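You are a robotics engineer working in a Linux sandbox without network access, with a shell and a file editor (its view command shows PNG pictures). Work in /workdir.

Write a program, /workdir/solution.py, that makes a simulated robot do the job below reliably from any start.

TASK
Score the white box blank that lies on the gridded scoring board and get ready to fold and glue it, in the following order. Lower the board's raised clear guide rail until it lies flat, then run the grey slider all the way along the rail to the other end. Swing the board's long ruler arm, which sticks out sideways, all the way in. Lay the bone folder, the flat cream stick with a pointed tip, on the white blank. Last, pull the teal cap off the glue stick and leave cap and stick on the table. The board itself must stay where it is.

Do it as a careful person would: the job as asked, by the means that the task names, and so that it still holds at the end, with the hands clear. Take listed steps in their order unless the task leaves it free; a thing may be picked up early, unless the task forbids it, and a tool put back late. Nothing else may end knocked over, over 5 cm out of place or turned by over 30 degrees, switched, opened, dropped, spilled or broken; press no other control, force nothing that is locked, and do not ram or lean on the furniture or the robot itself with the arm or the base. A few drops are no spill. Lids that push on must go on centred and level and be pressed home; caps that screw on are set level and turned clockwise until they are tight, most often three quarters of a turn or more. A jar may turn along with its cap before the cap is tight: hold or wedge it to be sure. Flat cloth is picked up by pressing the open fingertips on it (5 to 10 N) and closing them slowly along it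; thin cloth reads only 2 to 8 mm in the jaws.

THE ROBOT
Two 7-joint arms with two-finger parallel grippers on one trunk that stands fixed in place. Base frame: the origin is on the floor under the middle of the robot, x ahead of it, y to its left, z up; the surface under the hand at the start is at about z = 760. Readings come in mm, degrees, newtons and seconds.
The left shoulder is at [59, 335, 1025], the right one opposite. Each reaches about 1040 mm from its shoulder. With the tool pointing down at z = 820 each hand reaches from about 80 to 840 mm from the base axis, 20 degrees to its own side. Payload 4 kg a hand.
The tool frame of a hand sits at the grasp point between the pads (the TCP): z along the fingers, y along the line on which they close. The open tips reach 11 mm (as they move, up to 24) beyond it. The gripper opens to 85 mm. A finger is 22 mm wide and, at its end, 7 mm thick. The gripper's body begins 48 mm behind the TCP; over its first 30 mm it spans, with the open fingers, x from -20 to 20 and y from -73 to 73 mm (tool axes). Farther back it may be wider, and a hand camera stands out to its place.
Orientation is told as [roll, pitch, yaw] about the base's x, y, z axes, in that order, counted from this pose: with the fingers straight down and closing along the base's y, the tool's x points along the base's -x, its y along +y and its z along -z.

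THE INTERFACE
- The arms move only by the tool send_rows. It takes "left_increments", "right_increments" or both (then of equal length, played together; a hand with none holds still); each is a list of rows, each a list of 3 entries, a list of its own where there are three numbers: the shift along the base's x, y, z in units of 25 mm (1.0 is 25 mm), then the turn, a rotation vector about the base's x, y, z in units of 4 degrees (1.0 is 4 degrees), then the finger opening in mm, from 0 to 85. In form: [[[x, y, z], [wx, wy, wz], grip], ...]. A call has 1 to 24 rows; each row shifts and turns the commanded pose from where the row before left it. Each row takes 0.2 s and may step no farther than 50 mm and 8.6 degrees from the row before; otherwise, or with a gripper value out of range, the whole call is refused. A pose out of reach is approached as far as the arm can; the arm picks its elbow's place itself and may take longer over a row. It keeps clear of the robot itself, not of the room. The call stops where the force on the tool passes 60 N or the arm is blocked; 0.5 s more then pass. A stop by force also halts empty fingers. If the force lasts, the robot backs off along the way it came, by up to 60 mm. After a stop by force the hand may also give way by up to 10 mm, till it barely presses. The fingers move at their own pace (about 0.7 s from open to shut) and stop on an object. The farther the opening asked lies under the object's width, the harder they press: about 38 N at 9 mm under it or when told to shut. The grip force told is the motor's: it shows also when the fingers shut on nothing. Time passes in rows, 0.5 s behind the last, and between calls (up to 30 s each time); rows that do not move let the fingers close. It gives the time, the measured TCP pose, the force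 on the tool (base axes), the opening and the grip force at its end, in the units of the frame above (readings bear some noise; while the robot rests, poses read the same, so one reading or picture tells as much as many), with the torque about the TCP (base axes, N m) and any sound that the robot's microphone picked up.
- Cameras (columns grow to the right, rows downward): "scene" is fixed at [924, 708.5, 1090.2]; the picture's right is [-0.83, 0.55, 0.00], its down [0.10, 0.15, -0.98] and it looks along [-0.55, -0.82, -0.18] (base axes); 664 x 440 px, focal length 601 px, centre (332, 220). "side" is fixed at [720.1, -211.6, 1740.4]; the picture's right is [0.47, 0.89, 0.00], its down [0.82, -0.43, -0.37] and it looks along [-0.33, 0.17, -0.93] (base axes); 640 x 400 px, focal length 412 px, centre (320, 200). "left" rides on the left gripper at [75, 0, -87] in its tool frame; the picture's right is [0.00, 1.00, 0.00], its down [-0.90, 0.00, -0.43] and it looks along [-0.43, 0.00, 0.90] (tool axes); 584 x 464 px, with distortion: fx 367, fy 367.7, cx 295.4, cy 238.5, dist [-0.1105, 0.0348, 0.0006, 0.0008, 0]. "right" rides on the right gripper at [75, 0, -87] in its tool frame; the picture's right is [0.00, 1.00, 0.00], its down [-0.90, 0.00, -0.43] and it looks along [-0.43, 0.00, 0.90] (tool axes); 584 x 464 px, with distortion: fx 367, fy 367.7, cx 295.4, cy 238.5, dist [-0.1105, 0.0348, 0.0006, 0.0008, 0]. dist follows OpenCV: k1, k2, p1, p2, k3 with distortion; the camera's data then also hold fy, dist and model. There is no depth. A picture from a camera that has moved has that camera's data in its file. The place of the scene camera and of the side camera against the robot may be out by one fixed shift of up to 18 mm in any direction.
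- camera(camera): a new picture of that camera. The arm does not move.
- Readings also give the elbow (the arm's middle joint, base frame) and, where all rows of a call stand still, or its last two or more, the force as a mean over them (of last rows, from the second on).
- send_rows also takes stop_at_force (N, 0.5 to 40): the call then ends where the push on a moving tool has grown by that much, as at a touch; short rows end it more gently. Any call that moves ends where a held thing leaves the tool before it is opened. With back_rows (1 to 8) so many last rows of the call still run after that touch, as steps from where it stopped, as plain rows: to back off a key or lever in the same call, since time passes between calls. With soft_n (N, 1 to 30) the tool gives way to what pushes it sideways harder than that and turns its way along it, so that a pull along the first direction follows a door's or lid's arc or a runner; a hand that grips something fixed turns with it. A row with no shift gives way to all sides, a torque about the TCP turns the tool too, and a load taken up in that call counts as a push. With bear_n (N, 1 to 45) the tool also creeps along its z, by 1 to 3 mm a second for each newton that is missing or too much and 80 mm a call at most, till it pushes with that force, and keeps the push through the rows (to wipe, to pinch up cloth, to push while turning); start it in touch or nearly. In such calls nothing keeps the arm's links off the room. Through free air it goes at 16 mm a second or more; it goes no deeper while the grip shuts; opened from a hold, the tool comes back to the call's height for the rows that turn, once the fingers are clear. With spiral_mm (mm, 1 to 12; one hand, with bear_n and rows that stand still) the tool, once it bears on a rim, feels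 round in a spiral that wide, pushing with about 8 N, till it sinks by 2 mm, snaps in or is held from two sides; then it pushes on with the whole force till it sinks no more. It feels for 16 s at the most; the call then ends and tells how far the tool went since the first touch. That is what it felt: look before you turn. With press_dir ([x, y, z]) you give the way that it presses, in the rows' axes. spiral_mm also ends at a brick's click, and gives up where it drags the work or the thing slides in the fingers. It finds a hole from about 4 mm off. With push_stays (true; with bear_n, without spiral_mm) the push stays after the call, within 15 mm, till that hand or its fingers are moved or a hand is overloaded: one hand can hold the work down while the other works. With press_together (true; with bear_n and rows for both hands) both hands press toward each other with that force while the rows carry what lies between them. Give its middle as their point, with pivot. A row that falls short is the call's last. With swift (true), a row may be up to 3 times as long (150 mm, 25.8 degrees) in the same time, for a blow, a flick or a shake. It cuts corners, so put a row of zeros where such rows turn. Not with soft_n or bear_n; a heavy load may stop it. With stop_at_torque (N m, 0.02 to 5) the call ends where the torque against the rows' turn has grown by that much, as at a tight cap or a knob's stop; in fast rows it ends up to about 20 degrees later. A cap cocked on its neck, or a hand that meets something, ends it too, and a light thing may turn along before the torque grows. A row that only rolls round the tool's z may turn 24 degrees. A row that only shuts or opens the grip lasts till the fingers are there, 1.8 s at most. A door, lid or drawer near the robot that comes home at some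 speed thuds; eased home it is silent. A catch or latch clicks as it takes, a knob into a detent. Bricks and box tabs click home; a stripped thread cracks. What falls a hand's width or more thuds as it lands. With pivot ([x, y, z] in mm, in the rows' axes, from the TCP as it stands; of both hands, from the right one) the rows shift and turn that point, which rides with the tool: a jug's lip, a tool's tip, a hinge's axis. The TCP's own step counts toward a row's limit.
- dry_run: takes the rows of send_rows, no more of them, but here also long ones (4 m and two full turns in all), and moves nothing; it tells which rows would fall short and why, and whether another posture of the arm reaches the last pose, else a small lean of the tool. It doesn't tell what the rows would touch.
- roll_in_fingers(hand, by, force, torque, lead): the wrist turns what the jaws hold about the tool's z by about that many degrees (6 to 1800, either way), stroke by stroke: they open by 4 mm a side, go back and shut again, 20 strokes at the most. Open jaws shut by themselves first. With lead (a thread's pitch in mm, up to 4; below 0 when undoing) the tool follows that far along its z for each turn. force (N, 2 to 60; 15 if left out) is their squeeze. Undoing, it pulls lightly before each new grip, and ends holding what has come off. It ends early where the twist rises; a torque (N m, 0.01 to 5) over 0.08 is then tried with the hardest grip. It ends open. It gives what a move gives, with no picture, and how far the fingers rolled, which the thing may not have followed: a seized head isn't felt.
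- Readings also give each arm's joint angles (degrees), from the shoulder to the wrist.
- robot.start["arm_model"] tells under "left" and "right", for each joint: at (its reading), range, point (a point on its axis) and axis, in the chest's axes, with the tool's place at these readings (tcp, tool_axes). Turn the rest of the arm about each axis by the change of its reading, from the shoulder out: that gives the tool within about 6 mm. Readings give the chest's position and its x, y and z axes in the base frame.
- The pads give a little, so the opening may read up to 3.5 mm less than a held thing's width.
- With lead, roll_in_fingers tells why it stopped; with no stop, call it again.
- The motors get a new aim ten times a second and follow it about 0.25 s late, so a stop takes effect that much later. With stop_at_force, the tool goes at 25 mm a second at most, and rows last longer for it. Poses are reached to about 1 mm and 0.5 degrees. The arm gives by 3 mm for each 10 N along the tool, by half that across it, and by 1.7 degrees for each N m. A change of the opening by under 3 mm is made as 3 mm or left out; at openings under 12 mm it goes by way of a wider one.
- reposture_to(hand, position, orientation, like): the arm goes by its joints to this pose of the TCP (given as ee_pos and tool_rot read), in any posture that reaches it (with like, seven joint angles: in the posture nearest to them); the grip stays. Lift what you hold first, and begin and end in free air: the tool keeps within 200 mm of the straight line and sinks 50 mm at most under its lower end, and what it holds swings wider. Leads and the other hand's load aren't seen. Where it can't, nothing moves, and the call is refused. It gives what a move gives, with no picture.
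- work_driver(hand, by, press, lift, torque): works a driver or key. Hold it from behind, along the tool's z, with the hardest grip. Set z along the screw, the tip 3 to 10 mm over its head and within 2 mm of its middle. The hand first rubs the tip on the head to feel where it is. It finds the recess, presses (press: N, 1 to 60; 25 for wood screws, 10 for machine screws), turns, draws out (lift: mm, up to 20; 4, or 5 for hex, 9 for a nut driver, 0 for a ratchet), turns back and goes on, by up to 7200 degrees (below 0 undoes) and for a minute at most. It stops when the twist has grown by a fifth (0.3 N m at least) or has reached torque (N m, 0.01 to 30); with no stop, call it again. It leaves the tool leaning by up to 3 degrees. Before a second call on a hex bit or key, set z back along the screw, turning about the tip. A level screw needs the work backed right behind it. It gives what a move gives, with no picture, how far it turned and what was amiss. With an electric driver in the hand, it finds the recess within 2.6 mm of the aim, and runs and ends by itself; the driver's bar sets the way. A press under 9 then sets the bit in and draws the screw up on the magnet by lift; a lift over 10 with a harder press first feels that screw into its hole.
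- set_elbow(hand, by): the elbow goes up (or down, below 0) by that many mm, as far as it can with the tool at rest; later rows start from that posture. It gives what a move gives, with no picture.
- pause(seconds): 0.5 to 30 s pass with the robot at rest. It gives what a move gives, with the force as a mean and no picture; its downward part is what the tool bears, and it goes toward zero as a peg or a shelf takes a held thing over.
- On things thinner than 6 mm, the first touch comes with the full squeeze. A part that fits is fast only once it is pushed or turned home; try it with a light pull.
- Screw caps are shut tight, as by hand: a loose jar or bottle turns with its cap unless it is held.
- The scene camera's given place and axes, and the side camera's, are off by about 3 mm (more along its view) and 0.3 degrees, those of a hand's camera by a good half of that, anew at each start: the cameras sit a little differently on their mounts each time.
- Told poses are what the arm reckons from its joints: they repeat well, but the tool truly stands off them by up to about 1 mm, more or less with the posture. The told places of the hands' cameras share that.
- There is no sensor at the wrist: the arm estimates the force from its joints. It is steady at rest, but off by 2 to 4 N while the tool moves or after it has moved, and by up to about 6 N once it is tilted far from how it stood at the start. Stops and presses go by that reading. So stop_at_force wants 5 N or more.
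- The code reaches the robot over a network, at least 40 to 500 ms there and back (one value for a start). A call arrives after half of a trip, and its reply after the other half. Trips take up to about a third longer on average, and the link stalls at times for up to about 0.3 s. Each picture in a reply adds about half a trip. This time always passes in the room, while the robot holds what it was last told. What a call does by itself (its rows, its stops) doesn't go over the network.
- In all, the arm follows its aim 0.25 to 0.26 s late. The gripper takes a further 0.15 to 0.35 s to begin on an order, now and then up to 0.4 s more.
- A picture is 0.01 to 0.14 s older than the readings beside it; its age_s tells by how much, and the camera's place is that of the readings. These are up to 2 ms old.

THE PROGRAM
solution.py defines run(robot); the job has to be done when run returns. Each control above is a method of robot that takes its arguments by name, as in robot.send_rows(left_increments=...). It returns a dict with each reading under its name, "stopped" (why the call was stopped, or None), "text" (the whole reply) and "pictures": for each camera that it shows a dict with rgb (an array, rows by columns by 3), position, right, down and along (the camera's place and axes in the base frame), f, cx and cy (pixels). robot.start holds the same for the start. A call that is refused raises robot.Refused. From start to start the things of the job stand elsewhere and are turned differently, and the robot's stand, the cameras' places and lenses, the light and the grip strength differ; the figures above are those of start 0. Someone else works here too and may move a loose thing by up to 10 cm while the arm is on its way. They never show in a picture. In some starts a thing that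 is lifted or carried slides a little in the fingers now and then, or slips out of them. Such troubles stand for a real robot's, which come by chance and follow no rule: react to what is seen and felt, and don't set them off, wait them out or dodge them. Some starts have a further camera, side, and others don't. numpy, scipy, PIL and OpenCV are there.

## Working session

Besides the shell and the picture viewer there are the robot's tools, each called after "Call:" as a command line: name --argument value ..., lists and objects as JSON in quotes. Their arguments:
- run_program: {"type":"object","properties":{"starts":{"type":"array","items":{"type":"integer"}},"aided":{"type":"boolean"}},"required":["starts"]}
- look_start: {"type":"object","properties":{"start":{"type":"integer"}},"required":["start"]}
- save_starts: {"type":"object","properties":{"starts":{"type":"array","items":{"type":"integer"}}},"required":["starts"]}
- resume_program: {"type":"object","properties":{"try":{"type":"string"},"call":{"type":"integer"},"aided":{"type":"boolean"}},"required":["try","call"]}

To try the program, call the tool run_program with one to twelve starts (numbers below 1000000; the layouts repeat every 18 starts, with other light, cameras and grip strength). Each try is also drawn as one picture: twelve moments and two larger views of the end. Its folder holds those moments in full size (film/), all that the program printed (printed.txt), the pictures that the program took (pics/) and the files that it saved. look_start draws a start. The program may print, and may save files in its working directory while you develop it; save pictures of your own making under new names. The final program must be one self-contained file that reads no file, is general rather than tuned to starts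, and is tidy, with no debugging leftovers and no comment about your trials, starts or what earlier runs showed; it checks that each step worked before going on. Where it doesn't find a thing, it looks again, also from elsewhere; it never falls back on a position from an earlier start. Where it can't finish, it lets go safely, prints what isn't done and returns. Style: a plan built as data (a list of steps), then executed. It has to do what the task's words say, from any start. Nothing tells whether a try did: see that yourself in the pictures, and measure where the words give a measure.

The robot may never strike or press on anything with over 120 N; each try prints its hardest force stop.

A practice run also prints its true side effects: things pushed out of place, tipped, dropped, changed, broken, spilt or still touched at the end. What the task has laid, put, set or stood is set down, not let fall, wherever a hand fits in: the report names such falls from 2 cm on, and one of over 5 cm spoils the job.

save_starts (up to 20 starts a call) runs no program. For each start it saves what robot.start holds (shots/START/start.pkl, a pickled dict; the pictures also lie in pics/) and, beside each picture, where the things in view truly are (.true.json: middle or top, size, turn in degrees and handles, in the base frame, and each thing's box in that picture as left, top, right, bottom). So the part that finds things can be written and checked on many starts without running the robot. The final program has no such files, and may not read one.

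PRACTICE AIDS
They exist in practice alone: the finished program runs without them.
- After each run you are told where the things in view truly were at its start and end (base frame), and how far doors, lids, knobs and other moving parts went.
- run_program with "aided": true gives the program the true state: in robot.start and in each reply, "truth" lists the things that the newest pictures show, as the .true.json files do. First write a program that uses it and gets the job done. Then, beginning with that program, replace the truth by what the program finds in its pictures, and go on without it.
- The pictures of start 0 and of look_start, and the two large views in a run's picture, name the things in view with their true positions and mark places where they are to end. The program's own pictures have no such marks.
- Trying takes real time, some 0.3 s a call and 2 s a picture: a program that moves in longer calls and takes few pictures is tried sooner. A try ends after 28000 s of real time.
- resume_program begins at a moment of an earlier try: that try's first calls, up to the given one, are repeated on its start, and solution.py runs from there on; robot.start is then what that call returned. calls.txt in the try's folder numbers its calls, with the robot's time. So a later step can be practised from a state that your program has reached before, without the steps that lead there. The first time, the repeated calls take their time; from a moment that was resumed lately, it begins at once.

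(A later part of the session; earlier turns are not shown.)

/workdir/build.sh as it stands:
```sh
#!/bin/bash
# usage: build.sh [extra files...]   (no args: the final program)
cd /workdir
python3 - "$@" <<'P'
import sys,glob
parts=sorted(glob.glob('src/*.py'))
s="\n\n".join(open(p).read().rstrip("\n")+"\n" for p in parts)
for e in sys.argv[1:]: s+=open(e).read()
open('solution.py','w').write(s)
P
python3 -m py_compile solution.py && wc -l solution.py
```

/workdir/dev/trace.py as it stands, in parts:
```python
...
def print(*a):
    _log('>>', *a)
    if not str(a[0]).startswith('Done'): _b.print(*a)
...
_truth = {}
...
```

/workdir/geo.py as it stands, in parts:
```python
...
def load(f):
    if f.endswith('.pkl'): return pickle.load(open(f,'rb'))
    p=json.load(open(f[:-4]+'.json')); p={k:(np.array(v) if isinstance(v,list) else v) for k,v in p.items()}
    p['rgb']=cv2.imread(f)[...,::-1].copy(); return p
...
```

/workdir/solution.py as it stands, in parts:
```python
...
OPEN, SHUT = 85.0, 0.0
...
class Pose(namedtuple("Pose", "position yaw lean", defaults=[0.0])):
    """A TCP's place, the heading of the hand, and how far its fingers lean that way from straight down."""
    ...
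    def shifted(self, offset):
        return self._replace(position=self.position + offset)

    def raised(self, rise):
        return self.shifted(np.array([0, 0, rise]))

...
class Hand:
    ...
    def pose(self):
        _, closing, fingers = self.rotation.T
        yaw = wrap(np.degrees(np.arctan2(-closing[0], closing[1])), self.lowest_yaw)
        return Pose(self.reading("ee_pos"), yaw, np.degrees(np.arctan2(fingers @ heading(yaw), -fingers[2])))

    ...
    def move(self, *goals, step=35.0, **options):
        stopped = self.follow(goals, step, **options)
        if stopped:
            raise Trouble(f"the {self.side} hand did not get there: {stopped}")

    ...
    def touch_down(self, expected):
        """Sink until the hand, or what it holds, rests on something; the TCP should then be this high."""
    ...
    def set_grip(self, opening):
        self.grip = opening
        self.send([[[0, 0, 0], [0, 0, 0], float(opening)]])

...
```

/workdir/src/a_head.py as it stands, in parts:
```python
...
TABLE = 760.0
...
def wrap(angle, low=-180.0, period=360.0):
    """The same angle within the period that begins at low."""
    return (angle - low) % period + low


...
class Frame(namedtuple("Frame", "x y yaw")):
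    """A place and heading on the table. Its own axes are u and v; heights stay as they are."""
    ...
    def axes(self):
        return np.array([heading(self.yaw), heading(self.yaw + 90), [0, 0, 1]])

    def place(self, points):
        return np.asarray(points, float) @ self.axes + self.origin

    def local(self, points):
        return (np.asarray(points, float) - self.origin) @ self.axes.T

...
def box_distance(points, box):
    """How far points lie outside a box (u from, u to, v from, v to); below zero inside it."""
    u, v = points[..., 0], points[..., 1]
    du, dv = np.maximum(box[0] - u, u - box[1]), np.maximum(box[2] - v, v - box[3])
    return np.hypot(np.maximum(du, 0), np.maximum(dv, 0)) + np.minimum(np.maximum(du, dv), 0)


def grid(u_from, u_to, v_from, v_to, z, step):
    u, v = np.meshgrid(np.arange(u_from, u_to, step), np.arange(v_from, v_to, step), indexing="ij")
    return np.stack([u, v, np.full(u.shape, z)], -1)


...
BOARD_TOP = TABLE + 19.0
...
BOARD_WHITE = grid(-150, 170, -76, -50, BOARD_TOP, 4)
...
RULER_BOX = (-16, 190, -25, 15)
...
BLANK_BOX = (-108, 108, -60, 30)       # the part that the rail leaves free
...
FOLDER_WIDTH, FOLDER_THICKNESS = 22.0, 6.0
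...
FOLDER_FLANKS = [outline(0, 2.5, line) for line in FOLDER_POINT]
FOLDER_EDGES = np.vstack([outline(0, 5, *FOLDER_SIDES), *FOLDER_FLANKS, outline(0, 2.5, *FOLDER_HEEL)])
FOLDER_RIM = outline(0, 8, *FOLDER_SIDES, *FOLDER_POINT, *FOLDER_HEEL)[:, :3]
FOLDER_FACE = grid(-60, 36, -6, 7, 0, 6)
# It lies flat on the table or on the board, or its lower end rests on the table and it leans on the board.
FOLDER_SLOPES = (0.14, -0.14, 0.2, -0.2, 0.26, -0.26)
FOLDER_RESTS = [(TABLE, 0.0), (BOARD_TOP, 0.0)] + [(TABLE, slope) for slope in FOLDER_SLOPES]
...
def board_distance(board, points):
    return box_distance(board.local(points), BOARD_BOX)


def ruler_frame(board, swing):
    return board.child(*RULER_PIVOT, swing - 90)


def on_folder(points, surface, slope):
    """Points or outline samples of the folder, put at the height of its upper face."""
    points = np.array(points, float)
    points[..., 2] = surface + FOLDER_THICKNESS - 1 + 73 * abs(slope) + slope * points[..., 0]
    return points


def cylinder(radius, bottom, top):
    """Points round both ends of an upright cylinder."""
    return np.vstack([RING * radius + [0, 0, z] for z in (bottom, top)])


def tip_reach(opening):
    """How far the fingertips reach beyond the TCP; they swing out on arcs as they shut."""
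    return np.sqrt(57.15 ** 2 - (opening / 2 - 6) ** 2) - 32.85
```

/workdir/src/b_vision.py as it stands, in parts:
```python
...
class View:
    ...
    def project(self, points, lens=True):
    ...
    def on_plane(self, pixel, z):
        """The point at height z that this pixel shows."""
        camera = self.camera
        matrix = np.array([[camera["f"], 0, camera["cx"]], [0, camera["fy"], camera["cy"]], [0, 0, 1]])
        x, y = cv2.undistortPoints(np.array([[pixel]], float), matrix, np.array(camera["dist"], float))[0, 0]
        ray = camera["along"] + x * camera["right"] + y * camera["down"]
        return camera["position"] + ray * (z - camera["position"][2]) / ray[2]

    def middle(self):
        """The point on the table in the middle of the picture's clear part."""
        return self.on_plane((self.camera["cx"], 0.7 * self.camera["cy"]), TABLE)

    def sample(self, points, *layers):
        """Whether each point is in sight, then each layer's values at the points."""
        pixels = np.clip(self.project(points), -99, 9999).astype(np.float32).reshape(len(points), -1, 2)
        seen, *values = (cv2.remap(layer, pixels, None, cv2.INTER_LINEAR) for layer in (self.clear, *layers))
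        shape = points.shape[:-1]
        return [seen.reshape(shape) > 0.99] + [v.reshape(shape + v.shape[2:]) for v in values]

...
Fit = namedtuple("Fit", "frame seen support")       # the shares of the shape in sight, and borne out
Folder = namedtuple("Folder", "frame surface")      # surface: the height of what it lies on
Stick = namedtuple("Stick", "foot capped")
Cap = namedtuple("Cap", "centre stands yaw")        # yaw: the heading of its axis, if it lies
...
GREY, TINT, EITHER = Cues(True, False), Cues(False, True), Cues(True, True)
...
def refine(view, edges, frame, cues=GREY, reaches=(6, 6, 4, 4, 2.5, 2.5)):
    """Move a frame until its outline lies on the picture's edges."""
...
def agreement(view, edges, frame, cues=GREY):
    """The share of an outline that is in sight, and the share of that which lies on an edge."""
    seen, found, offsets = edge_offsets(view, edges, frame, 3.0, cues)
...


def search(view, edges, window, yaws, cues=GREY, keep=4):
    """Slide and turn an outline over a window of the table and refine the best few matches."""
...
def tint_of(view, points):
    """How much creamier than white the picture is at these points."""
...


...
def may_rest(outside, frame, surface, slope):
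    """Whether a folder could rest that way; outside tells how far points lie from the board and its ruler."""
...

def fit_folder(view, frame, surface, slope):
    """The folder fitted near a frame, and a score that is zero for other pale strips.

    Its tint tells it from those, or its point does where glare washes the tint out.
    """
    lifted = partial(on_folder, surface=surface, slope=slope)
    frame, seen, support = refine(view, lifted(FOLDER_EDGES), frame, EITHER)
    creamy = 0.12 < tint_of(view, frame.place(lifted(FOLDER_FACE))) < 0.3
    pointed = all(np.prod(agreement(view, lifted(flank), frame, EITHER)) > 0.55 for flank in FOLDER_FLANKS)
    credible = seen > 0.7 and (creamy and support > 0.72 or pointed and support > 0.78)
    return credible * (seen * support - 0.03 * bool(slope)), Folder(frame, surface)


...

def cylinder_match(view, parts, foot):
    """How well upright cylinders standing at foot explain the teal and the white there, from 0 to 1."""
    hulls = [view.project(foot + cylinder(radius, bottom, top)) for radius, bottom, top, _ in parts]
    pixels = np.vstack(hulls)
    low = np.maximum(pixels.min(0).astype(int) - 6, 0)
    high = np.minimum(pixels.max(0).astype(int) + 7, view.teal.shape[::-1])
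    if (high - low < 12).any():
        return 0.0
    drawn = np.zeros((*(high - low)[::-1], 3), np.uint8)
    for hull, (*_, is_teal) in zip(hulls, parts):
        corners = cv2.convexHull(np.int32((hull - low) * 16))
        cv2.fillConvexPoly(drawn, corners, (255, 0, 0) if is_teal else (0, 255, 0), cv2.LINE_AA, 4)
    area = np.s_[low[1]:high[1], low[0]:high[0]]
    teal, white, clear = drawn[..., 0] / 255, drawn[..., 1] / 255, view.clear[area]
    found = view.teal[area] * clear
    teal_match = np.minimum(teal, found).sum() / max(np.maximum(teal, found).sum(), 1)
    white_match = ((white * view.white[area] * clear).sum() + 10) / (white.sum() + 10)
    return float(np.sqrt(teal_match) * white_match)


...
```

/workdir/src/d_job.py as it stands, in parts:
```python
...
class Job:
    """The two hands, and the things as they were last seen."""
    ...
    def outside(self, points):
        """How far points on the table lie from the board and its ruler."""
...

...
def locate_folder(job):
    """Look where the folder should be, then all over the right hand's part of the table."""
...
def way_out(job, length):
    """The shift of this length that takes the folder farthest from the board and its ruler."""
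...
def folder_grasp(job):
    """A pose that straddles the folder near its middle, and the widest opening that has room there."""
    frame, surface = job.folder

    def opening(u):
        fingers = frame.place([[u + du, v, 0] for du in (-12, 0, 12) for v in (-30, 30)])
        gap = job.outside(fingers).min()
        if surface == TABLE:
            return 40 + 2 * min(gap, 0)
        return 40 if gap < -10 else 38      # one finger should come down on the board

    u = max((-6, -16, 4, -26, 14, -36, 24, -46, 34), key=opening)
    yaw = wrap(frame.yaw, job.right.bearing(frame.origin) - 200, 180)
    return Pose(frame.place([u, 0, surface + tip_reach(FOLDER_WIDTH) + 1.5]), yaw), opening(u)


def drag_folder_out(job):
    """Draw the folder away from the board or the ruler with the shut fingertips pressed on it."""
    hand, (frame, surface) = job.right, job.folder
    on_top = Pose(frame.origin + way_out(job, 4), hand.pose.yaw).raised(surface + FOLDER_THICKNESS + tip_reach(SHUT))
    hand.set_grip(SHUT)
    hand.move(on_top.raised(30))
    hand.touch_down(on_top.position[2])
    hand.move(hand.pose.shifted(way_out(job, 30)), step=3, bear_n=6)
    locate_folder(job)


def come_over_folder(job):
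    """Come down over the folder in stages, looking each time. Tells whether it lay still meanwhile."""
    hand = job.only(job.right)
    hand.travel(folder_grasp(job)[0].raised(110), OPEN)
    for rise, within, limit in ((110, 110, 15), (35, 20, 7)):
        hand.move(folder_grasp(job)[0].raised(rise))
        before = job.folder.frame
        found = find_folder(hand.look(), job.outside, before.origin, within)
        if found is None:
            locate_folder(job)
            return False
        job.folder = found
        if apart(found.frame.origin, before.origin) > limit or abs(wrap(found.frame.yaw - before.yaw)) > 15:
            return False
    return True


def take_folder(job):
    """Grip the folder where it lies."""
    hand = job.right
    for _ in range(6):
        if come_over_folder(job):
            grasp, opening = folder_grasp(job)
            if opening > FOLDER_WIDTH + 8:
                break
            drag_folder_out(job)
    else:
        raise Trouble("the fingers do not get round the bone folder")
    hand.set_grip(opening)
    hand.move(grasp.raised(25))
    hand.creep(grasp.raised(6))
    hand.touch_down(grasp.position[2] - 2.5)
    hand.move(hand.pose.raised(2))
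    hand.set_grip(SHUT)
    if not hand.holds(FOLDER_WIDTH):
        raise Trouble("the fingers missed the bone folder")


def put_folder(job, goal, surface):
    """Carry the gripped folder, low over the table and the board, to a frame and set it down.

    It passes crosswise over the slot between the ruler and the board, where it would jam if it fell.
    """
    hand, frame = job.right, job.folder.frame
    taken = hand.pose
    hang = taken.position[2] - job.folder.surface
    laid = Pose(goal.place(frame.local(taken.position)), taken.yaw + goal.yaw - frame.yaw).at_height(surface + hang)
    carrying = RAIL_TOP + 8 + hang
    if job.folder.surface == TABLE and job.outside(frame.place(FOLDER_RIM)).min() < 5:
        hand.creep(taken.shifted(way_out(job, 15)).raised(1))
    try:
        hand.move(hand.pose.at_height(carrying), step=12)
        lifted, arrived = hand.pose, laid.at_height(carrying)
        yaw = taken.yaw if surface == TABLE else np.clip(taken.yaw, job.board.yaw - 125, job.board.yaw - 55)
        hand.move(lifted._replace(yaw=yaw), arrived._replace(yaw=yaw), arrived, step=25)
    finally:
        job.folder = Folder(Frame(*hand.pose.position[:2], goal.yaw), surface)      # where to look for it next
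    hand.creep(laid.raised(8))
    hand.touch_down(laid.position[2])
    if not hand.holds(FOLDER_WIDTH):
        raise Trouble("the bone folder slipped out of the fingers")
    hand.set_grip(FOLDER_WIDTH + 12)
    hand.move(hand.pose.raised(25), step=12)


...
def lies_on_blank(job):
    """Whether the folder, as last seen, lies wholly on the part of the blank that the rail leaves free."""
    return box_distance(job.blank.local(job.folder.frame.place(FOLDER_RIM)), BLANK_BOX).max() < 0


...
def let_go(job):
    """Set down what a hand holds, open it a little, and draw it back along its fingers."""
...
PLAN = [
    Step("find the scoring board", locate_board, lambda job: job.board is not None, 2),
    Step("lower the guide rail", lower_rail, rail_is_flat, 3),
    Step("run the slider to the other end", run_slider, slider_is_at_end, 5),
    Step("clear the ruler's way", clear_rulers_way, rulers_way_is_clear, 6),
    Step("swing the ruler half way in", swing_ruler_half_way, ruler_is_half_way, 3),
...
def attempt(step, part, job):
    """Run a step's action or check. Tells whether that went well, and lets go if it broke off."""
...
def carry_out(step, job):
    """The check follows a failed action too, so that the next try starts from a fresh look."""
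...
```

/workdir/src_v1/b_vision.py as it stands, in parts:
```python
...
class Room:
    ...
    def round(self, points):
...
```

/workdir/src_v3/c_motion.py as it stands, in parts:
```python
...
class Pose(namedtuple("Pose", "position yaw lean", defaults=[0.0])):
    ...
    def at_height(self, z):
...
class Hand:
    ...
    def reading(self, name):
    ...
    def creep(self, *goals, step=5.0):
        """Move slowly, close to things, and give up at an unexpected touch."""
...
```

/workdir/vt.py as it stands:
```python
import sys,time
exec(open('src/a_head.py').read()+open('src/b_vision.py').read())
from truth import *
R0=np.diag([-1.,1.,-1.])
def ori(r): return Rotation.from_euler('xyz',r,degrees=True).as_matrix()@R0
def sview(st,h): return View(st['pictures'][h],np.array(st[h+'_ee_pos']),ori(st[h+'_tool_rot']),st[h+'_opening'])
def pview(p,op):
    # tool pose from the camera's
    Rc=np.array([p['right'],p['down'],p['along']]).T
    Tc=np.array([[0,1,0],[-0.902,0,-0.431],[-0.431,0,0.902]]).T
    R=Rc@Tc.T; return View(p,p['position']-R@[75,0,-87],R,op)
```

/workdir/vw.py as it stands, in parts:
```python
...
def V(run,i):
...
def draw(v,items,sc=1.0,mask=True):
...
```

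View /workdir/v/a.png

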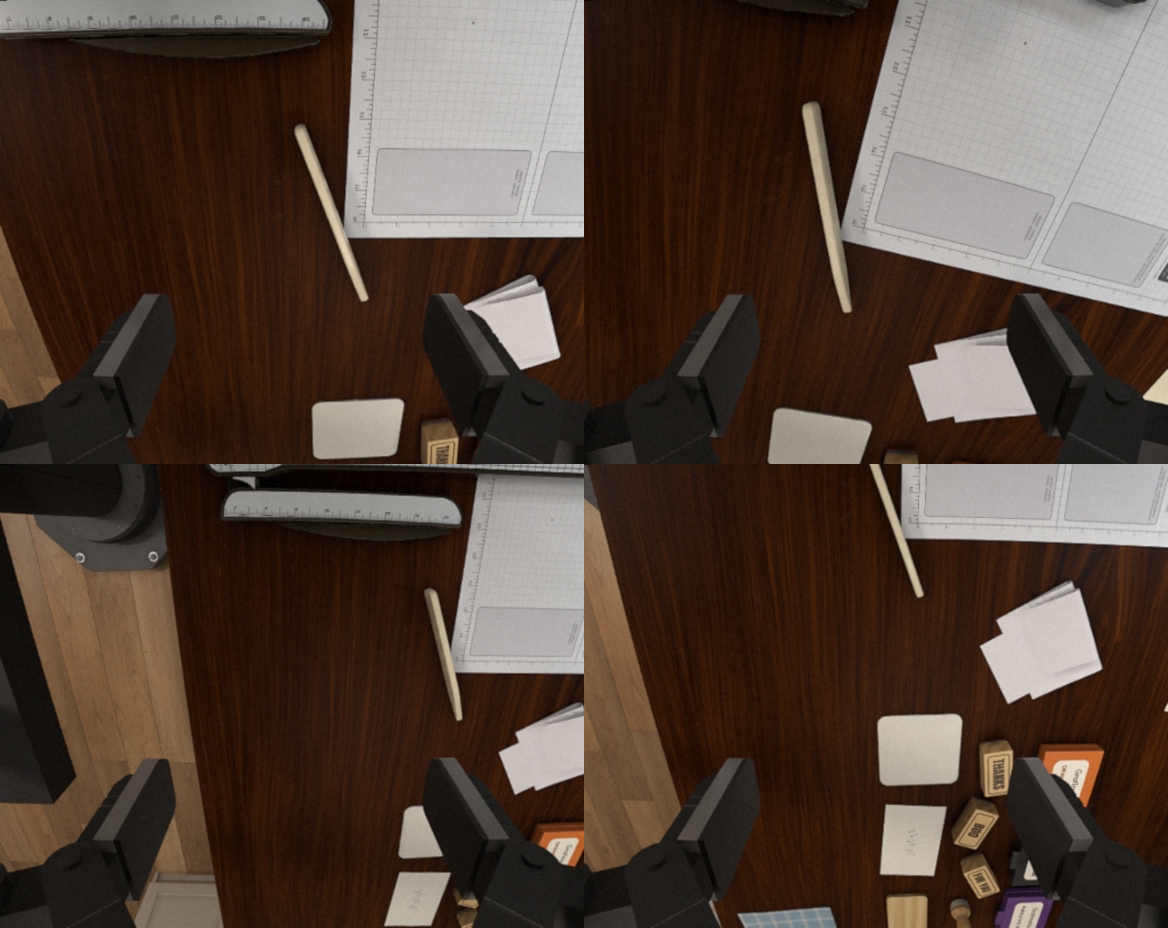

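```bash
cd /workdir && cat > t29.py <<'P'
from vw import *
def on_its_edge(points, surface, spread):
    points = np.array(points, float)
    points[..., 1] = spread * points[..., 1] + np.sign(points[..., 1]) * FOLDER_THICKNESS / 2
    points[..., 2] = surface + FOLDER_WIDTH / 2
    return points
ims=[]
for run,i in [('028_start134',k) for k in (14,15,18,19,20)]+[('024_start118',k) for k in (20,21,22,26)]:
    v,T=V(run,i); t=T['bone folder']; fr=Frame(*t['centre'][:2],t['yaw'])
    _,across,h=fr.local(v.camera['position'])-[0,0,TABLE+11]
    e=on_its_edge(FOLDER_EDGES,TABLE,abs(across)/h)
    f=refine(v,e,fr,EITHER)
    line=on_its_edge(grid(-60,36,0,1,0,6),TABLE,0)
    print(run,i,'spread %.2f'%(across/h),np.round(fr.local(f.frame.origin)[:2],1),round(f.frame.yaw-fr.yaw,1),np.round(f[1:],2),'tint %.2f'%tint_of(v,f.frame.place(line)))
    im=draw(v,[(e,f.frame,EITHER)],2.0); c=np.int32(v.project(np.array(t['centre']))*2)
    im=cv2.copyMakeBorder(im,260,260,260,260,cv2.BORDER_CONSTANT); ims.append(im[c[1]+40:c[1]+480,c[0]+60:c[0]+460])
cv2.imwrite('v/a.png',np.vstack([np.hstack(ims[k:k+3]) for k in (0,3,6)]))
P
python3 t29.py
```

```text
028_start134 14 spread 0.04 [1.4 0.5] 0.5 [1. 1.] tint 0.18
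028_start134 15 spread 0.19 [0.7 0.9] 0.4 [1. 1.] tint 0.19
028_start134 18 spread -0.28 [-2.  0.] 0.5 [1.   0.96] tint 0.21
028_start134 19 spread -0.02 [ 0.4 -0.3] 0.3 [0.66 0.87] tint 0.17
028_start134 20 spread -0.04 [2.5 0.3] 0.3 [0.77 1.  ] tint 0.19
024_start118 20 spread 0.64 [-0.6 -0.1] 0.1 [1.  0.5] tint 0.22
024_start118 21 spread 0.36 [-1.  -0.6] 0.1 [1.   0.53] tint 0.22
024_start118 22 spread 0.36 [-2.5  0.2] 0.1 [1.   0.54] tint 0.23
024_start118 26 spread 0.47 [0.4 0.4] 0.1 [1.   0.53] tint 0.23
```

View /workdir/v/a.png

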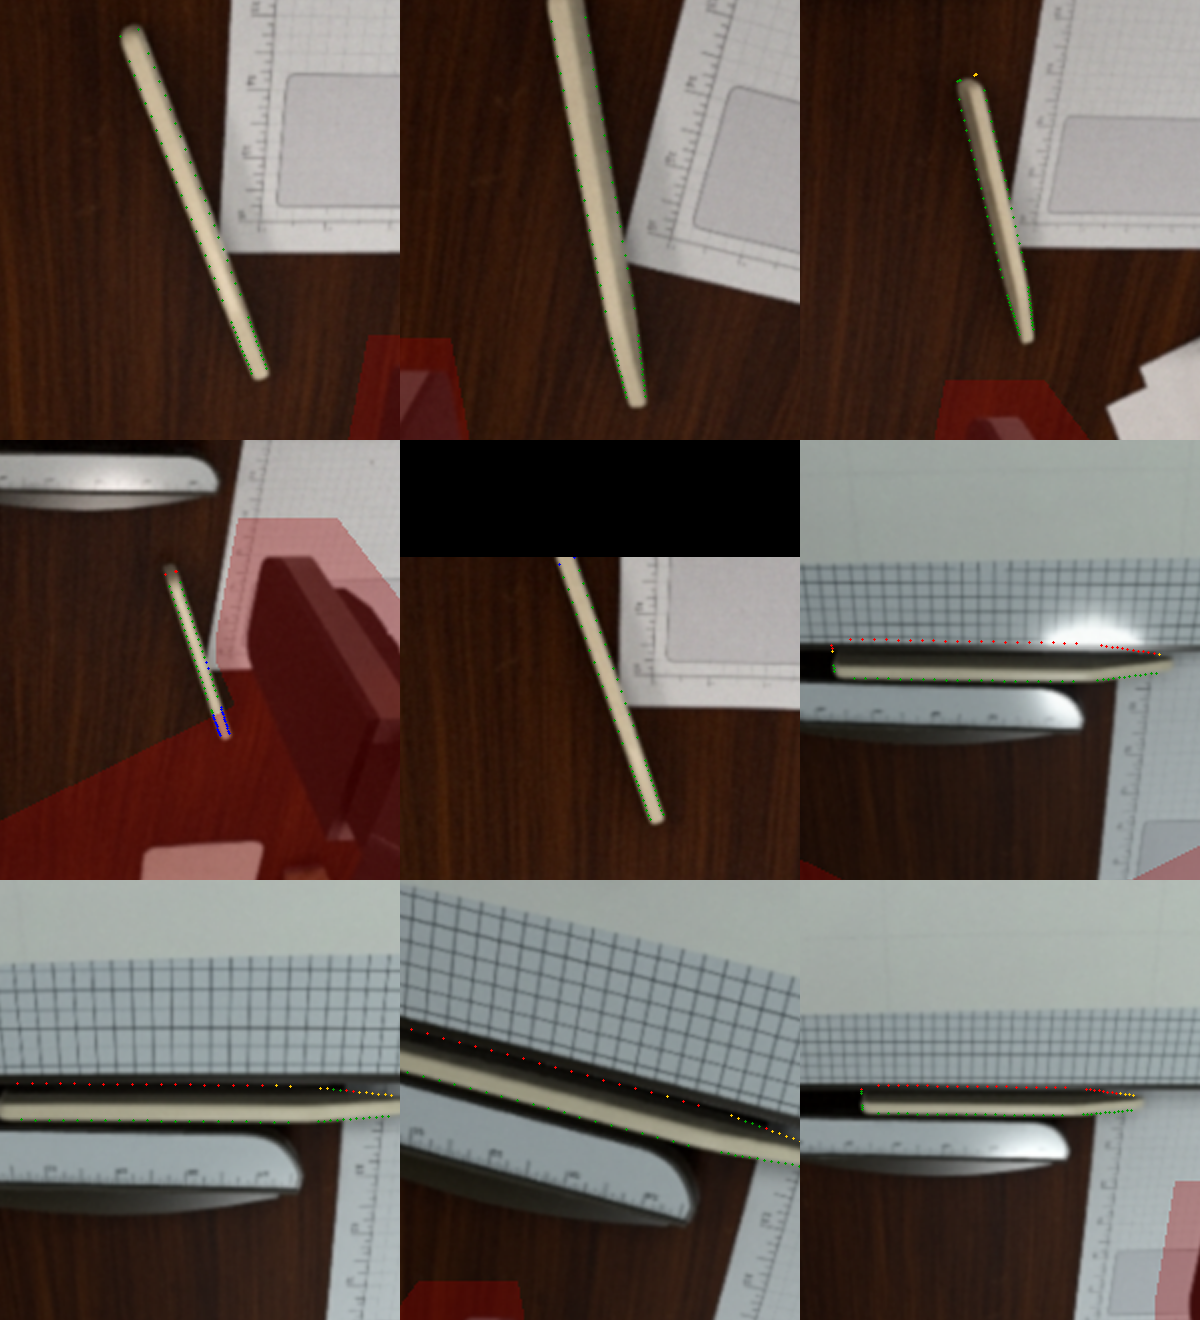

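```bash
cd /workdir && python3 - <<'P'
p='src/a_head.py'
s=open(p).read()
s=s.replace("FOLDER_FACE = grid(-60, 36, -6, 7, 0, 6)\n","FOLDER_MIDLINE = grid(-60, 36, 0, 1, 0, 3)\n")
s=s.replace('''def cylinder(radius, bottom, top):''','''def on_upright_folder(points, surface, slant):
    """The same for a folder that stands on a long edge; it looks the wider the more the view slants onto its face."""
    points = np.array(points, float)
    points[..., 1] = slant * points[..., 1] + np.sign(points[..., 1]) * FOLDER_THICKNESS / 2
    points[..., 2] = surface + FOLDER_WIDTH / 2
    return points


def cylinder(radius, bottom, top):''')
open(p,'w').write(s)

p='src/b_vision.py'
s=open(p).read()
s=s.replace('''Folder = namedtuple("Folder", "frame surface")      # surface: the height of what it lies on
''','''Folder = namedtuple("Folder", "frame surface on_edge")      # surface: the height of what it rests on
''')
old=s[s.index("def fit_folder("):s.index("def cylinder_match(")]
new='''def is_creamy(view, points):
    return 0.12 < tint_of(view, points) < 0.3


def fit_lying_folder(view, frame, surface, slope):
    """The folder fitted near a frame, and a score that is zero for other pale strips.

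    Its tint tells it from those, or its point does where glare washes the tint out.
    """
    shown = partial(on_folder, surface=surface, slope=slope)
    frame, seen, support = refine(view, shown(FOLDER_EDGES), frame, EITHER)
    creamy = is_creamy(view, frame.place(shown(FOLDER_MIDLINE)))
    pointed = all(np.prod(agreement(view, shown(flank), frame, EITHER)) > 0.55 for flank in FOLDER_FLANKS)
    credible = seen > 0.7 and (creamy and support > 0.72 or pointed and support > 0.78)
    return credible * (seen * support - 0.03 * bool(slope)), Folder(frame, surface, False)


def fit_upright_folder(view, frame, surface):
    """The same for a folder that has fallen onto a long edge."""
    _, across, height = frame.local(view.camera["position"] - on_upright_folder([0, 0, 0], surface, 0))
    shown = partial(on_upright_folder, surface=surface, slant=abs(across) / height)
    frame, seen, support = refine(view, shown(FOLDER_EDGES), frame, EITHER)
    credible = seen > 0.7 and support > 0.8 and is_creamy(view, frame.place(shown(FOLDER_MIDLINE)))
    return credible * seen * support, Folder(frame, surface, True)


def find_folder(view, outside, centre, within):
    """The folder, if its middle lies this near to centre."""
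    def matches(edges):
        window = (centre[0] - within, centre[0] + within, centre[1] - within, centre[1] + within)
        return [fit.frame for fit in search(view, edges, window, np.arange(0, 360, 4.0), EITHER)]

    def lying(level):
        for rough in matches(on_folder(FOLDER_EDGES, level, 0)):
            pixel = view.project(rough.place(on_folder([0, 0, 0], level, 0)))
            for rest in FOLDER_RESTS:
                frame = Frame(*view.on_plane(pixel, on_folder([0, 0, 0], *rest)[2])[:2], rough.yaw)
                if may_rest(outside, frame, *rest):
                    yield fit_lying_folder(view, frame, *rest)

    def upright(level):
        for frame in matches(on_upright_folder(FOLDER_EDGES, level, 0.2)):
            if may_rest(outside, frame, level, 0):
                yield fit_upright_folder(view, frame, level)

    levels = (TABLE, BOARD_TOP) if outside(centre) < 1.5 * within + 60 else (TABLE,)
    for fits in (lying, upright):
        score, folder = max((fit for level in levels for fit in fits(level)), key=lambda fit: fit[0], default=(0, None))
        if score > 0:
            return folder
    return None


'''
s=s.replace(old,new)
open(p,'w').write(s)

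p='src/d_job.py'
s=open(p).read()
s=s.replace('''    frame, surface = job.folder

    def opening(u):''','''    frame, surface, _ = job.folder

    def opening(u):''')
old=s[s.index("def drag_folder_out("):s.index("def come_over_folder(")]
new='''def touch_folder(job, place, height):
    """Set the shut fingertips on the folder, whose top is this high over what it rests on."""
    hand = job.right
    on_top = Pose(place, hand.pose.yaw).raised(job.folder.surface + height + tip_reach(SHUT))
    hand.set_grip(SHUT)
    hand.move(on_top.raised(30))
    hand.touch_down(on_top.position[2])


def drag_folder_out(job):
    """Draw the folder away from the board or the ruler with the fingertips pressed on it."""
    touch_folder(job, job.folder.frame.origin + way_out(job, 4), FOLDER_THICKNESS)
    job.right.move(job.right.pose.shifted(way_out(job, 30)), step=3, bear_n=6)
    locate_folder(job)


def tip_folder_over(job):
    """Stroke across the top of a folder that stands on its edge, away from the board's rim, so that it lies down."""
    frame = job.folder.frame
    across = max((-20, 20), key=lambda v: abs(job.outside(frame.place([0, v, 0]))))
    touch_folder(job, frame.place([-15, 0, 0]), FOLDER_WIDTH)
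    job.right.move(job.right.pose.shifted(across * frame.axes[1]), step=2)
    locate_folder(job)


'''
s=s.replace(old,new)
s=s.replace('''        if come_over_folder(job):
            grasp, opening = folder_grasp(job)
            if opening > FOLDER_WIDTH + 8:
                break
            drag_folder_out(job)
    else:''','''        if come_over_folder(job):
            grasp, opening = folder_grasp(job)
            if job.folder.on_edge:
                tip_folder_over(job)
            elif opening <= FOLDER_WIDTH + 8:
                drag_folder_out(job)
            else:
                break
    else:''')
s=s.replace('''        job.folder = Folder(Frame(*hand.pose.position[:2], goal.yaw), surface)      # where to look for it next
''','''        job.folder = Folder(Frame(*hand.pose.position[:2], goal.yaw), surface, False)       # where to look next
''')
s=s.replace('''    """Whether the folder, as last seen, lies wholly on the part of the blank that the rail leaves free."""
    return box_distance(job.blank.local(job.folder.frame.place(FOLDER_RIM)), BLANK_BOX).max() < 0
''','''    """Whether the folder, as last seen, lies flat and wholly on the part of the blank that the rail leaves free."""
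    frame, _, on_edge = job.folder
    return not on_edge and box_distance(job.blank.local(frame.place(FOLDER_RIM)), BLANK_BOX).max() < 0
''')
open(p,'w').write(s)
P
grep -n "FOLDER_FACE\|Folder(" src/*.py dev/*.py; ./build.sh; awk 'length>120{print FILENAME": "FNR": "length}' solution.py
cat > t28.py <<'P'
from vw import *
import glob,time
# prints only wrong finds, and misses where the folder is well in view and window
n=0
for d in sum((sorted(glob.glob(a)) for a in sys.argv[2:]),[]):
    run=d.split('/')[1]; b=Frame(550,0,0); sw=88; cast=None
    for f in sorted(glob.glob(d+'/view??.pkl'))[:int(sys.argv[1])]:
        i=int(f[-6:-4]); a,T=pickle.load(open(f,'rb'))
        if 'scoring board' in T: b=Frame(*T['scoring board']['centre'][:2],0)
        if 'swing-out ruler' in T: sw=T['swing-out ruler']['now']
        t=T.get('bone folder')
        if a[0]['position'][1]>150 or i==1: continue
        v,T=V(run,i)
        if len(a)==4:
            if cast is None: cast=tint_of(v,b.place(BOARD_WHITE))
            v.cream-=cast
        out=lambda p: np.minimum(board_distance(b,p),box_distance(ruler_frame(b,sw).local(p),RULER_BOX))
        w=0.7*(v.camera['position'][2]-TABLE); n+=1
        t0=time.time(); r=find_folder(v,out,v.middle(),w)
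        err=r and t and (np.round(r.frame.local(t['centre'])[:2],1).tolist(),round(float(wrap(r.frame.yaw-t['yaw'])),1),r.surface,r.on_edge)
        if r is None:
            if not t or abs(np.array(t['centre'])-v.middle())[:2].max()>w: continue
            if agreement(v,on_folder(FOLDER_EDGES,t['centre'][2]-3,0),Frame(*t['centre'][:2],t['yaw']),EITHER)[0]<0.75: continue
        elif t and not r.on_edge and np.hypot(*err[0])<6 and abs(err[1])<4: continue
        print(run,i,t and (t['centre'],t['tilt']),'->',err if t else r,'%.1fs'%(time.time()-t0),flush=True)
print(n,'views')
P
(timeout 500 python3 t28.py 23 'runs/028_start134' 'runs/028_start13[0-3]' > v/r1.txt 2>&1 &); timeout 500 python3 t28.py 30 'runs/021_start12[2-7]' 'runs/028_start13[78]' > v/r2.txt 2>&1; sleep 5; cat v/r1.txt v/r2.txt | cut -c1-200 | head -50
```

```text
src/b_vision.py:249:    return credible * (seen * support - 0.03 * bool(slope)), Folder(frame, surface, False)
src/b_vision.py:258:    return credible * seen * support, Folder(frame, surface, True)
src/d_job.py:334:        job.folder = Folder(Frame(*hand.pose.position[:2], goal.yaw), surface, False)       # where to look next
dev/e10.py:14:        job.folder = Folder(Frame(x, y + 30, 0), TABLE)
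1370 solution.py
028_start134 14 ([650.0, -247.0, 771.0], 88) -> ([0.3, 0.4], -179.5, 760.0, True) 2.7s
028_start134 15 ([650.0, -247.0, 771.0], 88) -> ([-0.7, -0.9], 0.4, 760.0, True) 3.0s
028_start134 16 ([650.0, -247.0, 771.0], 88) -> ([3.5, -0.1], 0.3, 760.0, True) 4.9s
028_start134 18 ([650.0, -247.0, 771.0], 88) -> ([1.7, -0.0], 0.6, 760.0, True) 5.0s
028_start134 19 ([650.0, -247.0, 771.0], 88) -> ([-5.8, -0.4], -179.8, 760.0, True) 5.2s
028_start134 20 ([650.0, -247.0, 771.0], 88) -> ([-1.5, -0.2], 0.4, 760.0, True) 5.2s
028_start134 23 ([650.0, -247.0, 771.0], 88) -> ([0.5, 0.5], 0.5, 760.0, True) 3.2s
87 views
021_start123 12 ([576.0, -473.0, 763.0], 0) -> ([80.5, -527.5], -94.1, 779.0, True) 3.7s
160 views
```

```bash
cd /workdir && python3 - <<'P'
from vw import *
ims=[]
for run,i in (('021_start123',12),('021_start122',11)):
    v,T=V(run,i)
    a,_=pickle.load(open(f'runs/{run}/view{i:02d}.pkl','rb'))
    b=Frame(*T['scoring board']['centre'][:2],0); sw=T.get('swing-out ruler',{}).get('now',88)
    if len(a)==4: print('cast',tint_of(v,b.place(BOARD_WHITE))); v.cream-=tint_of(v,b.place(BOARD_WHITE))
    out=lambda p: np.minimum(board_distance(b,p),box_distance(ruler_frame(b,sw).local(p),RULER_BOX))
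    r=find_folder(v,out,v.middle(),0.7*(v.camera['position'][2]-TABLE))
    print(run,i,r,b, len(a))
    if r is None: ims.append(draw(v,[],1.2)); continue
    _, across, height = r.frame.local(v.camera["position"] - on_upright_folder([0, 0, 0], r.surface, 0))
    e=on_upright_folder(FOLDER_EDGES,r.surface,abs(across)/height)
    print(b.local(r.frame.origin),agreement(v,e,r.frame,EITHER),tint_of(v,r.frame.place(on_upright_folder(FOLDER_MIDLINE,r.surface,0))))
    ims.append(draw(v,[(e,r.frame,EITHER)],1.2))
cv2.imwrite('v/a.png',np.hstack(ims))
P
```

```text
cast -0.07093621790409088
021_start123 12 None Frame(x=599.0, y=-50.0, yaw=0) 4
cast -0.10877830535173416
021_start122 11 None Frame(x=550.0, y=50.0, yaw=0) 4
```

View /workdir/v/a.png

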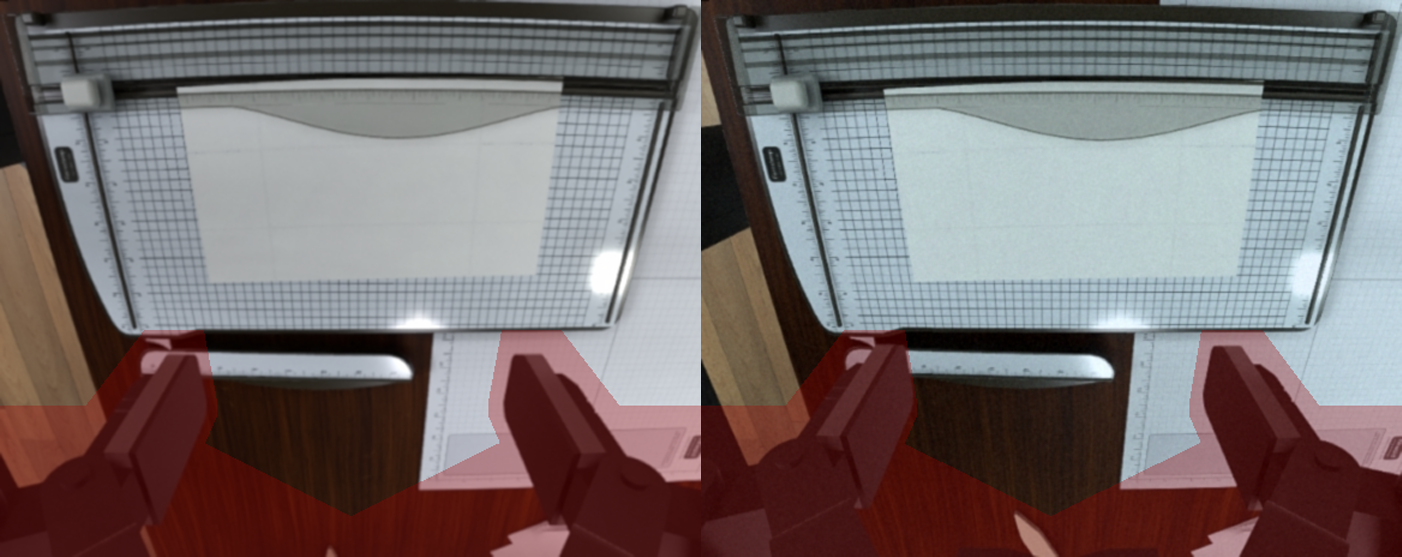

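```bash
cd /workdir && python3 - <<'P'
from vw import *
import glob
for d in sorted(glob.glob('runs/028_*')):
    run=d.split('/')[1]; bl=[];fo=[]
    for f in sorted(glob.glob(d+'/view??.pkl'))[1:]:
        a,T=pickle.load(open(f,'rb'))
        if a[0]['position'][1]>150: continue
        v,T=V(run,int(f[-6:-4]))
        if 'white box blank' in T and 'scoring board' in T and abs(v.middle()[1]-T['scoring board']['centre'][1])<80 and T.get('clear guide rail',{}).get('now',90)<3:
            b=Frame(*T['scoring board']['centre'][:2],0)
            bl.append(round(tint_of(v,b.place(grid(-80,100,76,78,779,3))),3))
        t=T.get('bone folder')
        if t:
            fr=Frame(*t['centre'][:2],t['yaw']); pts=fr.place(on_folder(FOLDER_MIDLINE,t['centre'][2]-3,0))
            if v.sample(pts)[0].mean()>0.9: fo.append(round(tint_of(v,pts),2))
    print(run,'strip',min(bl,default=0),max(bl,default=0),'folder',min(fo),np.median(fo),max(fo))
P
```

```text
028_start128 strip 0.084 0.094 folder 0.02 0.195 0.21
028_start130 strip 0.078 0.085 folder 0.15 0.19 0.2
028_start131 strip 0.061 0.07 folder 0.16 0.19 0.2
028_start132 strip 0.088 0.094 folder 0.13 0.2 0.21
028_start133 strip 0.068 0.083 folder 0.12 0.18 0.19
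028_start134 strip 0.064 0.072 folder 0.17 0.19 0.2
028_start137 strip 0.062 0.094 folder -0.0 0.19 0.2
028_start138 strip 0.071 0.089 folder 0.19 0.19 0.19
```

```bash
cd /workdir && grep -n "17[0-9]\.[0-9] s\| 17[0-9]" runs/028_start134/calls.txt | head -5; grep gauge runs/028_start134/log.txt; cat > dev/e11.py <<'P'

MOVE_TO = None
def run(robot):
    job = Job(robot); R = job.right
    job.board = Frame(600.5, 0., -0.1); job.swing = 88.; job.blank = Frame(610.5, 19.8, 1.3)
    for hand in (job.left, job.right):
        hand.easy_posture = hand.reading('joint angles'); hand.grip = hand.opening
    R.grip = 0; R.camera_cast = CAST
    step = [s for s in PLAN if s.name.startswith('lay the')][0]
    job.folder = Folder(Frame(622, -208, 0), TABLE, False)
    sh = lambda: [_truth.get('bone folder', {}).get(k) for k in ('centre', 'yaw', 'tilt')]
    let_go(job); attempt(step, step.check, job); print('   fell', sh())
    if MOVE_TO:
        come_over_folder(job)
        f = job.folder.frame
        g = Pose(f.origin, R.pose.yaw).raised(TABLE + 8 + tip_reach(6))
        R.set_grip(30); R.creep(g); R.set_grip(0)
        x, y, yaw, z = MOVE_TO
        h = Pose(np.array([x, y, g.position[2] + z]), yaw)
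        R.move(g.raised(35), h.at_height(g.position[2] + 35), h.raised(8), step=12)
        R.touch_down(h.position[2]); R.set_grip(16); R.move(R.pose.raised(30), step=8)
        job.folder = Folder(Frame(x, y + 20, 0), TABLE, False)
        let_go(job); attempt(step, step.check, job); print('   set', sh())
    ok = carry_out(step._replace(tries=3), job)
    print('   RESULT', ok, R.reply['time_s'], sh(), _truth.get('scoring board', {}).get('centre'))
P
sed -n 62,72p runs/028_start134/calls.txt
```

```text
71:71 170.0 s send_rows
72:72 172.5 s send_rows
73:73 173.8 s reposture_to
74:74 176.3 s send_rows
75:75 176.7 s camera
     gauge_on_board -> (F(599.9,0.1,-0.1),1.50,0.01) (3.9s)
     gauge_on_board -> (F(596.8,-3.8,-0.4),0.00,-0.01) (4.1s)
62 154.8 s send_rows
63 155.2 s camera
64 157.3 s send_rows
65 158.5 s send_rows
66 160.2 s send_rows
67 163.4 s send_rows
68 164.6 s send_rows
69 166.3 s send_rows
70 167.8 s send_rows
71 170.0 s send_rows
72 172.5 s send_rows
```

```bash
cd /workdir && for d in runs/028_*; do echo $d $(grep -c reposture $d/calls.txt) $(grep reposture $d/calls.txt | head -4 | cut -d' ' -f1,2 | tr '\n' ';'); done; grep " left " runs/028_start134/log.txt | grep -o "J \[.*\] E \[[^]]*\]" | sed -n '1p;$p'; sed -i 's/CAST/0.01/' dev/e11.py; ./build.sh dev/trace.py dev/e11.py
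```

```text
runs/028_start128 0
runs/028_start130 0
runs/028_start131 5 35 89.5;92 194.4;113 236.9;116 239.9;
runs/028_start132 4 83 169.7;104 214.2;107 217.4;112 222.2;
runs/028_start133 13 35 88.5;38 92.5;43 98.8;61 122.7;
runs/028_start134 31 26 83.4;29 88.6;32 94.6;38 109.1;
runs/028_start137 0
runs/028_start138 0
J [-48, 15, -41, 99, 10, 70, 95] E [123, 411, 1433]
J [3, 50, -18, 76, 17, 57, 80] E [382, -320, 1295]
1437 solution.py
```

Call:
resume_program --try "028_start134" --call 71 --aided true

```text
start 134: the program ran to its end; ended at 248 s after 39 calls; force stops 0; side effects: none; picture: runs/029_start134/film.png
truly, at the start (base frame, mm): clear guide rail middle [602.0, 115.0, 813.0], turned to 91.0 degrees (shut 0.0, open 92.0); scoring slider middle [758.0, 120.0, 823.0], slid to 0.0 (shut 0.0, open 305.0); swing-out ruler middle [454.0, -195.0, 773.0], turned to 0.0 degrees (shut 88.0, open 0.0); bone folder middle [633.0, -365.0, 763.0], turned -75.0 degrees; white box blank middle [610.0, 20.0, 779.0], its own corners [[501.0, 78.0, 779.0], [503.0, -43.0, 779.0], [719.0, -38.0, 779.0], [717.0, 82.0, 779.0]], 100% lying open; glue stick middle [535.0, 280.0, 801.0], turned -90.0 degrees; glue stick cap middle [535.0, 280.0, 839.0], turned -90.0 degrees; scoring board middle [600.0, 0.0, 774.0], turned -90.0 degrees
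truly, at the end (base frame, mm): clear guide rail middle [602.0, 87.0, 782.0], turned to -0.0 degrees (shut 0.0, open 92.0); scoring slider middle [454.0, 78.0, 787.0], slid to 304.6 (shut 0.0, open 305.0); swing-out ruler middle [542.0, -113.0, 773.0], turned to 88.0 degrees (shut 88.0, open 0.0); bone folder middle [612.0, 12.0, 782.0], turned 1.0 degrees; white box blank middle [610.0, 20.0, 779.0], its own corners [[501.0, 78.0, 779.0], [503.0, -43.0, 779.0], [719.0, -38.0, 779.0], [717.0, 82.0, 779.0]], 100% lying open; glue stick middle [535.0, 280.0, 801.0], turned -90.0 degrees; scoring board middle [600.0, 0.0, 774.0], turned -90.0 degrees; scoring button middle [454.0, 78.0, 795.0], slid to -0.0 (shut 0.0, open 2.0); glue stick cap middle [535.0, 280.0, 839.0], turned -90.0 degrees; grid sheet middle [798.0, -49.0, 760.0], its own corners [[658.0, 167.0, 760.0], [658.0, -265.0, 760.0], [938.0, -265.0, 760.0], [938.0, 167.0, 760.0]], 100% lying open; orange box blank middle [765.0, 335.0, 760.0], its own corners [[660.0, 401.0, 761.0], [654.0, 280.0, 761.0], [870.0, 269.0, 761.0], [876.0, 389.0, 761.0]], 100% lying open; scored card base middle [760.0, 495.0, 760.0], its own corners [[650.0, 561.0, 761.0], [655.0, 421.0, 761.0], [870.0, 429.0, 761.0], [866.0, 568.0, 761.0]], 100% lying open; folded paper slip middle [817.0, -351.0, 769.0], its own corners [[774.0, -332.0, 762.0], [809.0, -398.0, 762.0], [811.0, -397.0, 763.0], [776.0, -331.0, 763.0]], 52% lying open
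truly, parts that move: clear guide rail turns from 0 (shut) to 92 (open) degrees: 91 at the start, -0 to 91 on the way, -0 at the end; scoring slider slides from 0 (shut) to 305 (open) mm: 0 at the start, 0 to 304.6 on the way, 304.6 at the end; swing-out ruler turns from 88 (shut) to 0 (open) degrees: 0 at the start, 0 to 88 on the way, 88 at the end; scoring button slides from 0 (shut) to 2 (open) mm: -0 at the start, -0 to -0 on the way, -0 at the end; punch ram slides from 0 (shut) to 11 (open) mm: -0 at the start, -0 to -0 on the way, -0 at the end; orange ink pad lid turns from 0 (shut) to 150 (open) degrees: -0 at the start, -0 to -0 on the way, -0 at the end
   fell [[650.0, -247.0, 771.0], -69.0, 88]
   RESULT True 247.2 [[612.0, 12.0, 782.0], 1.0, 0] [600.0, 0.0, 774.0]
```

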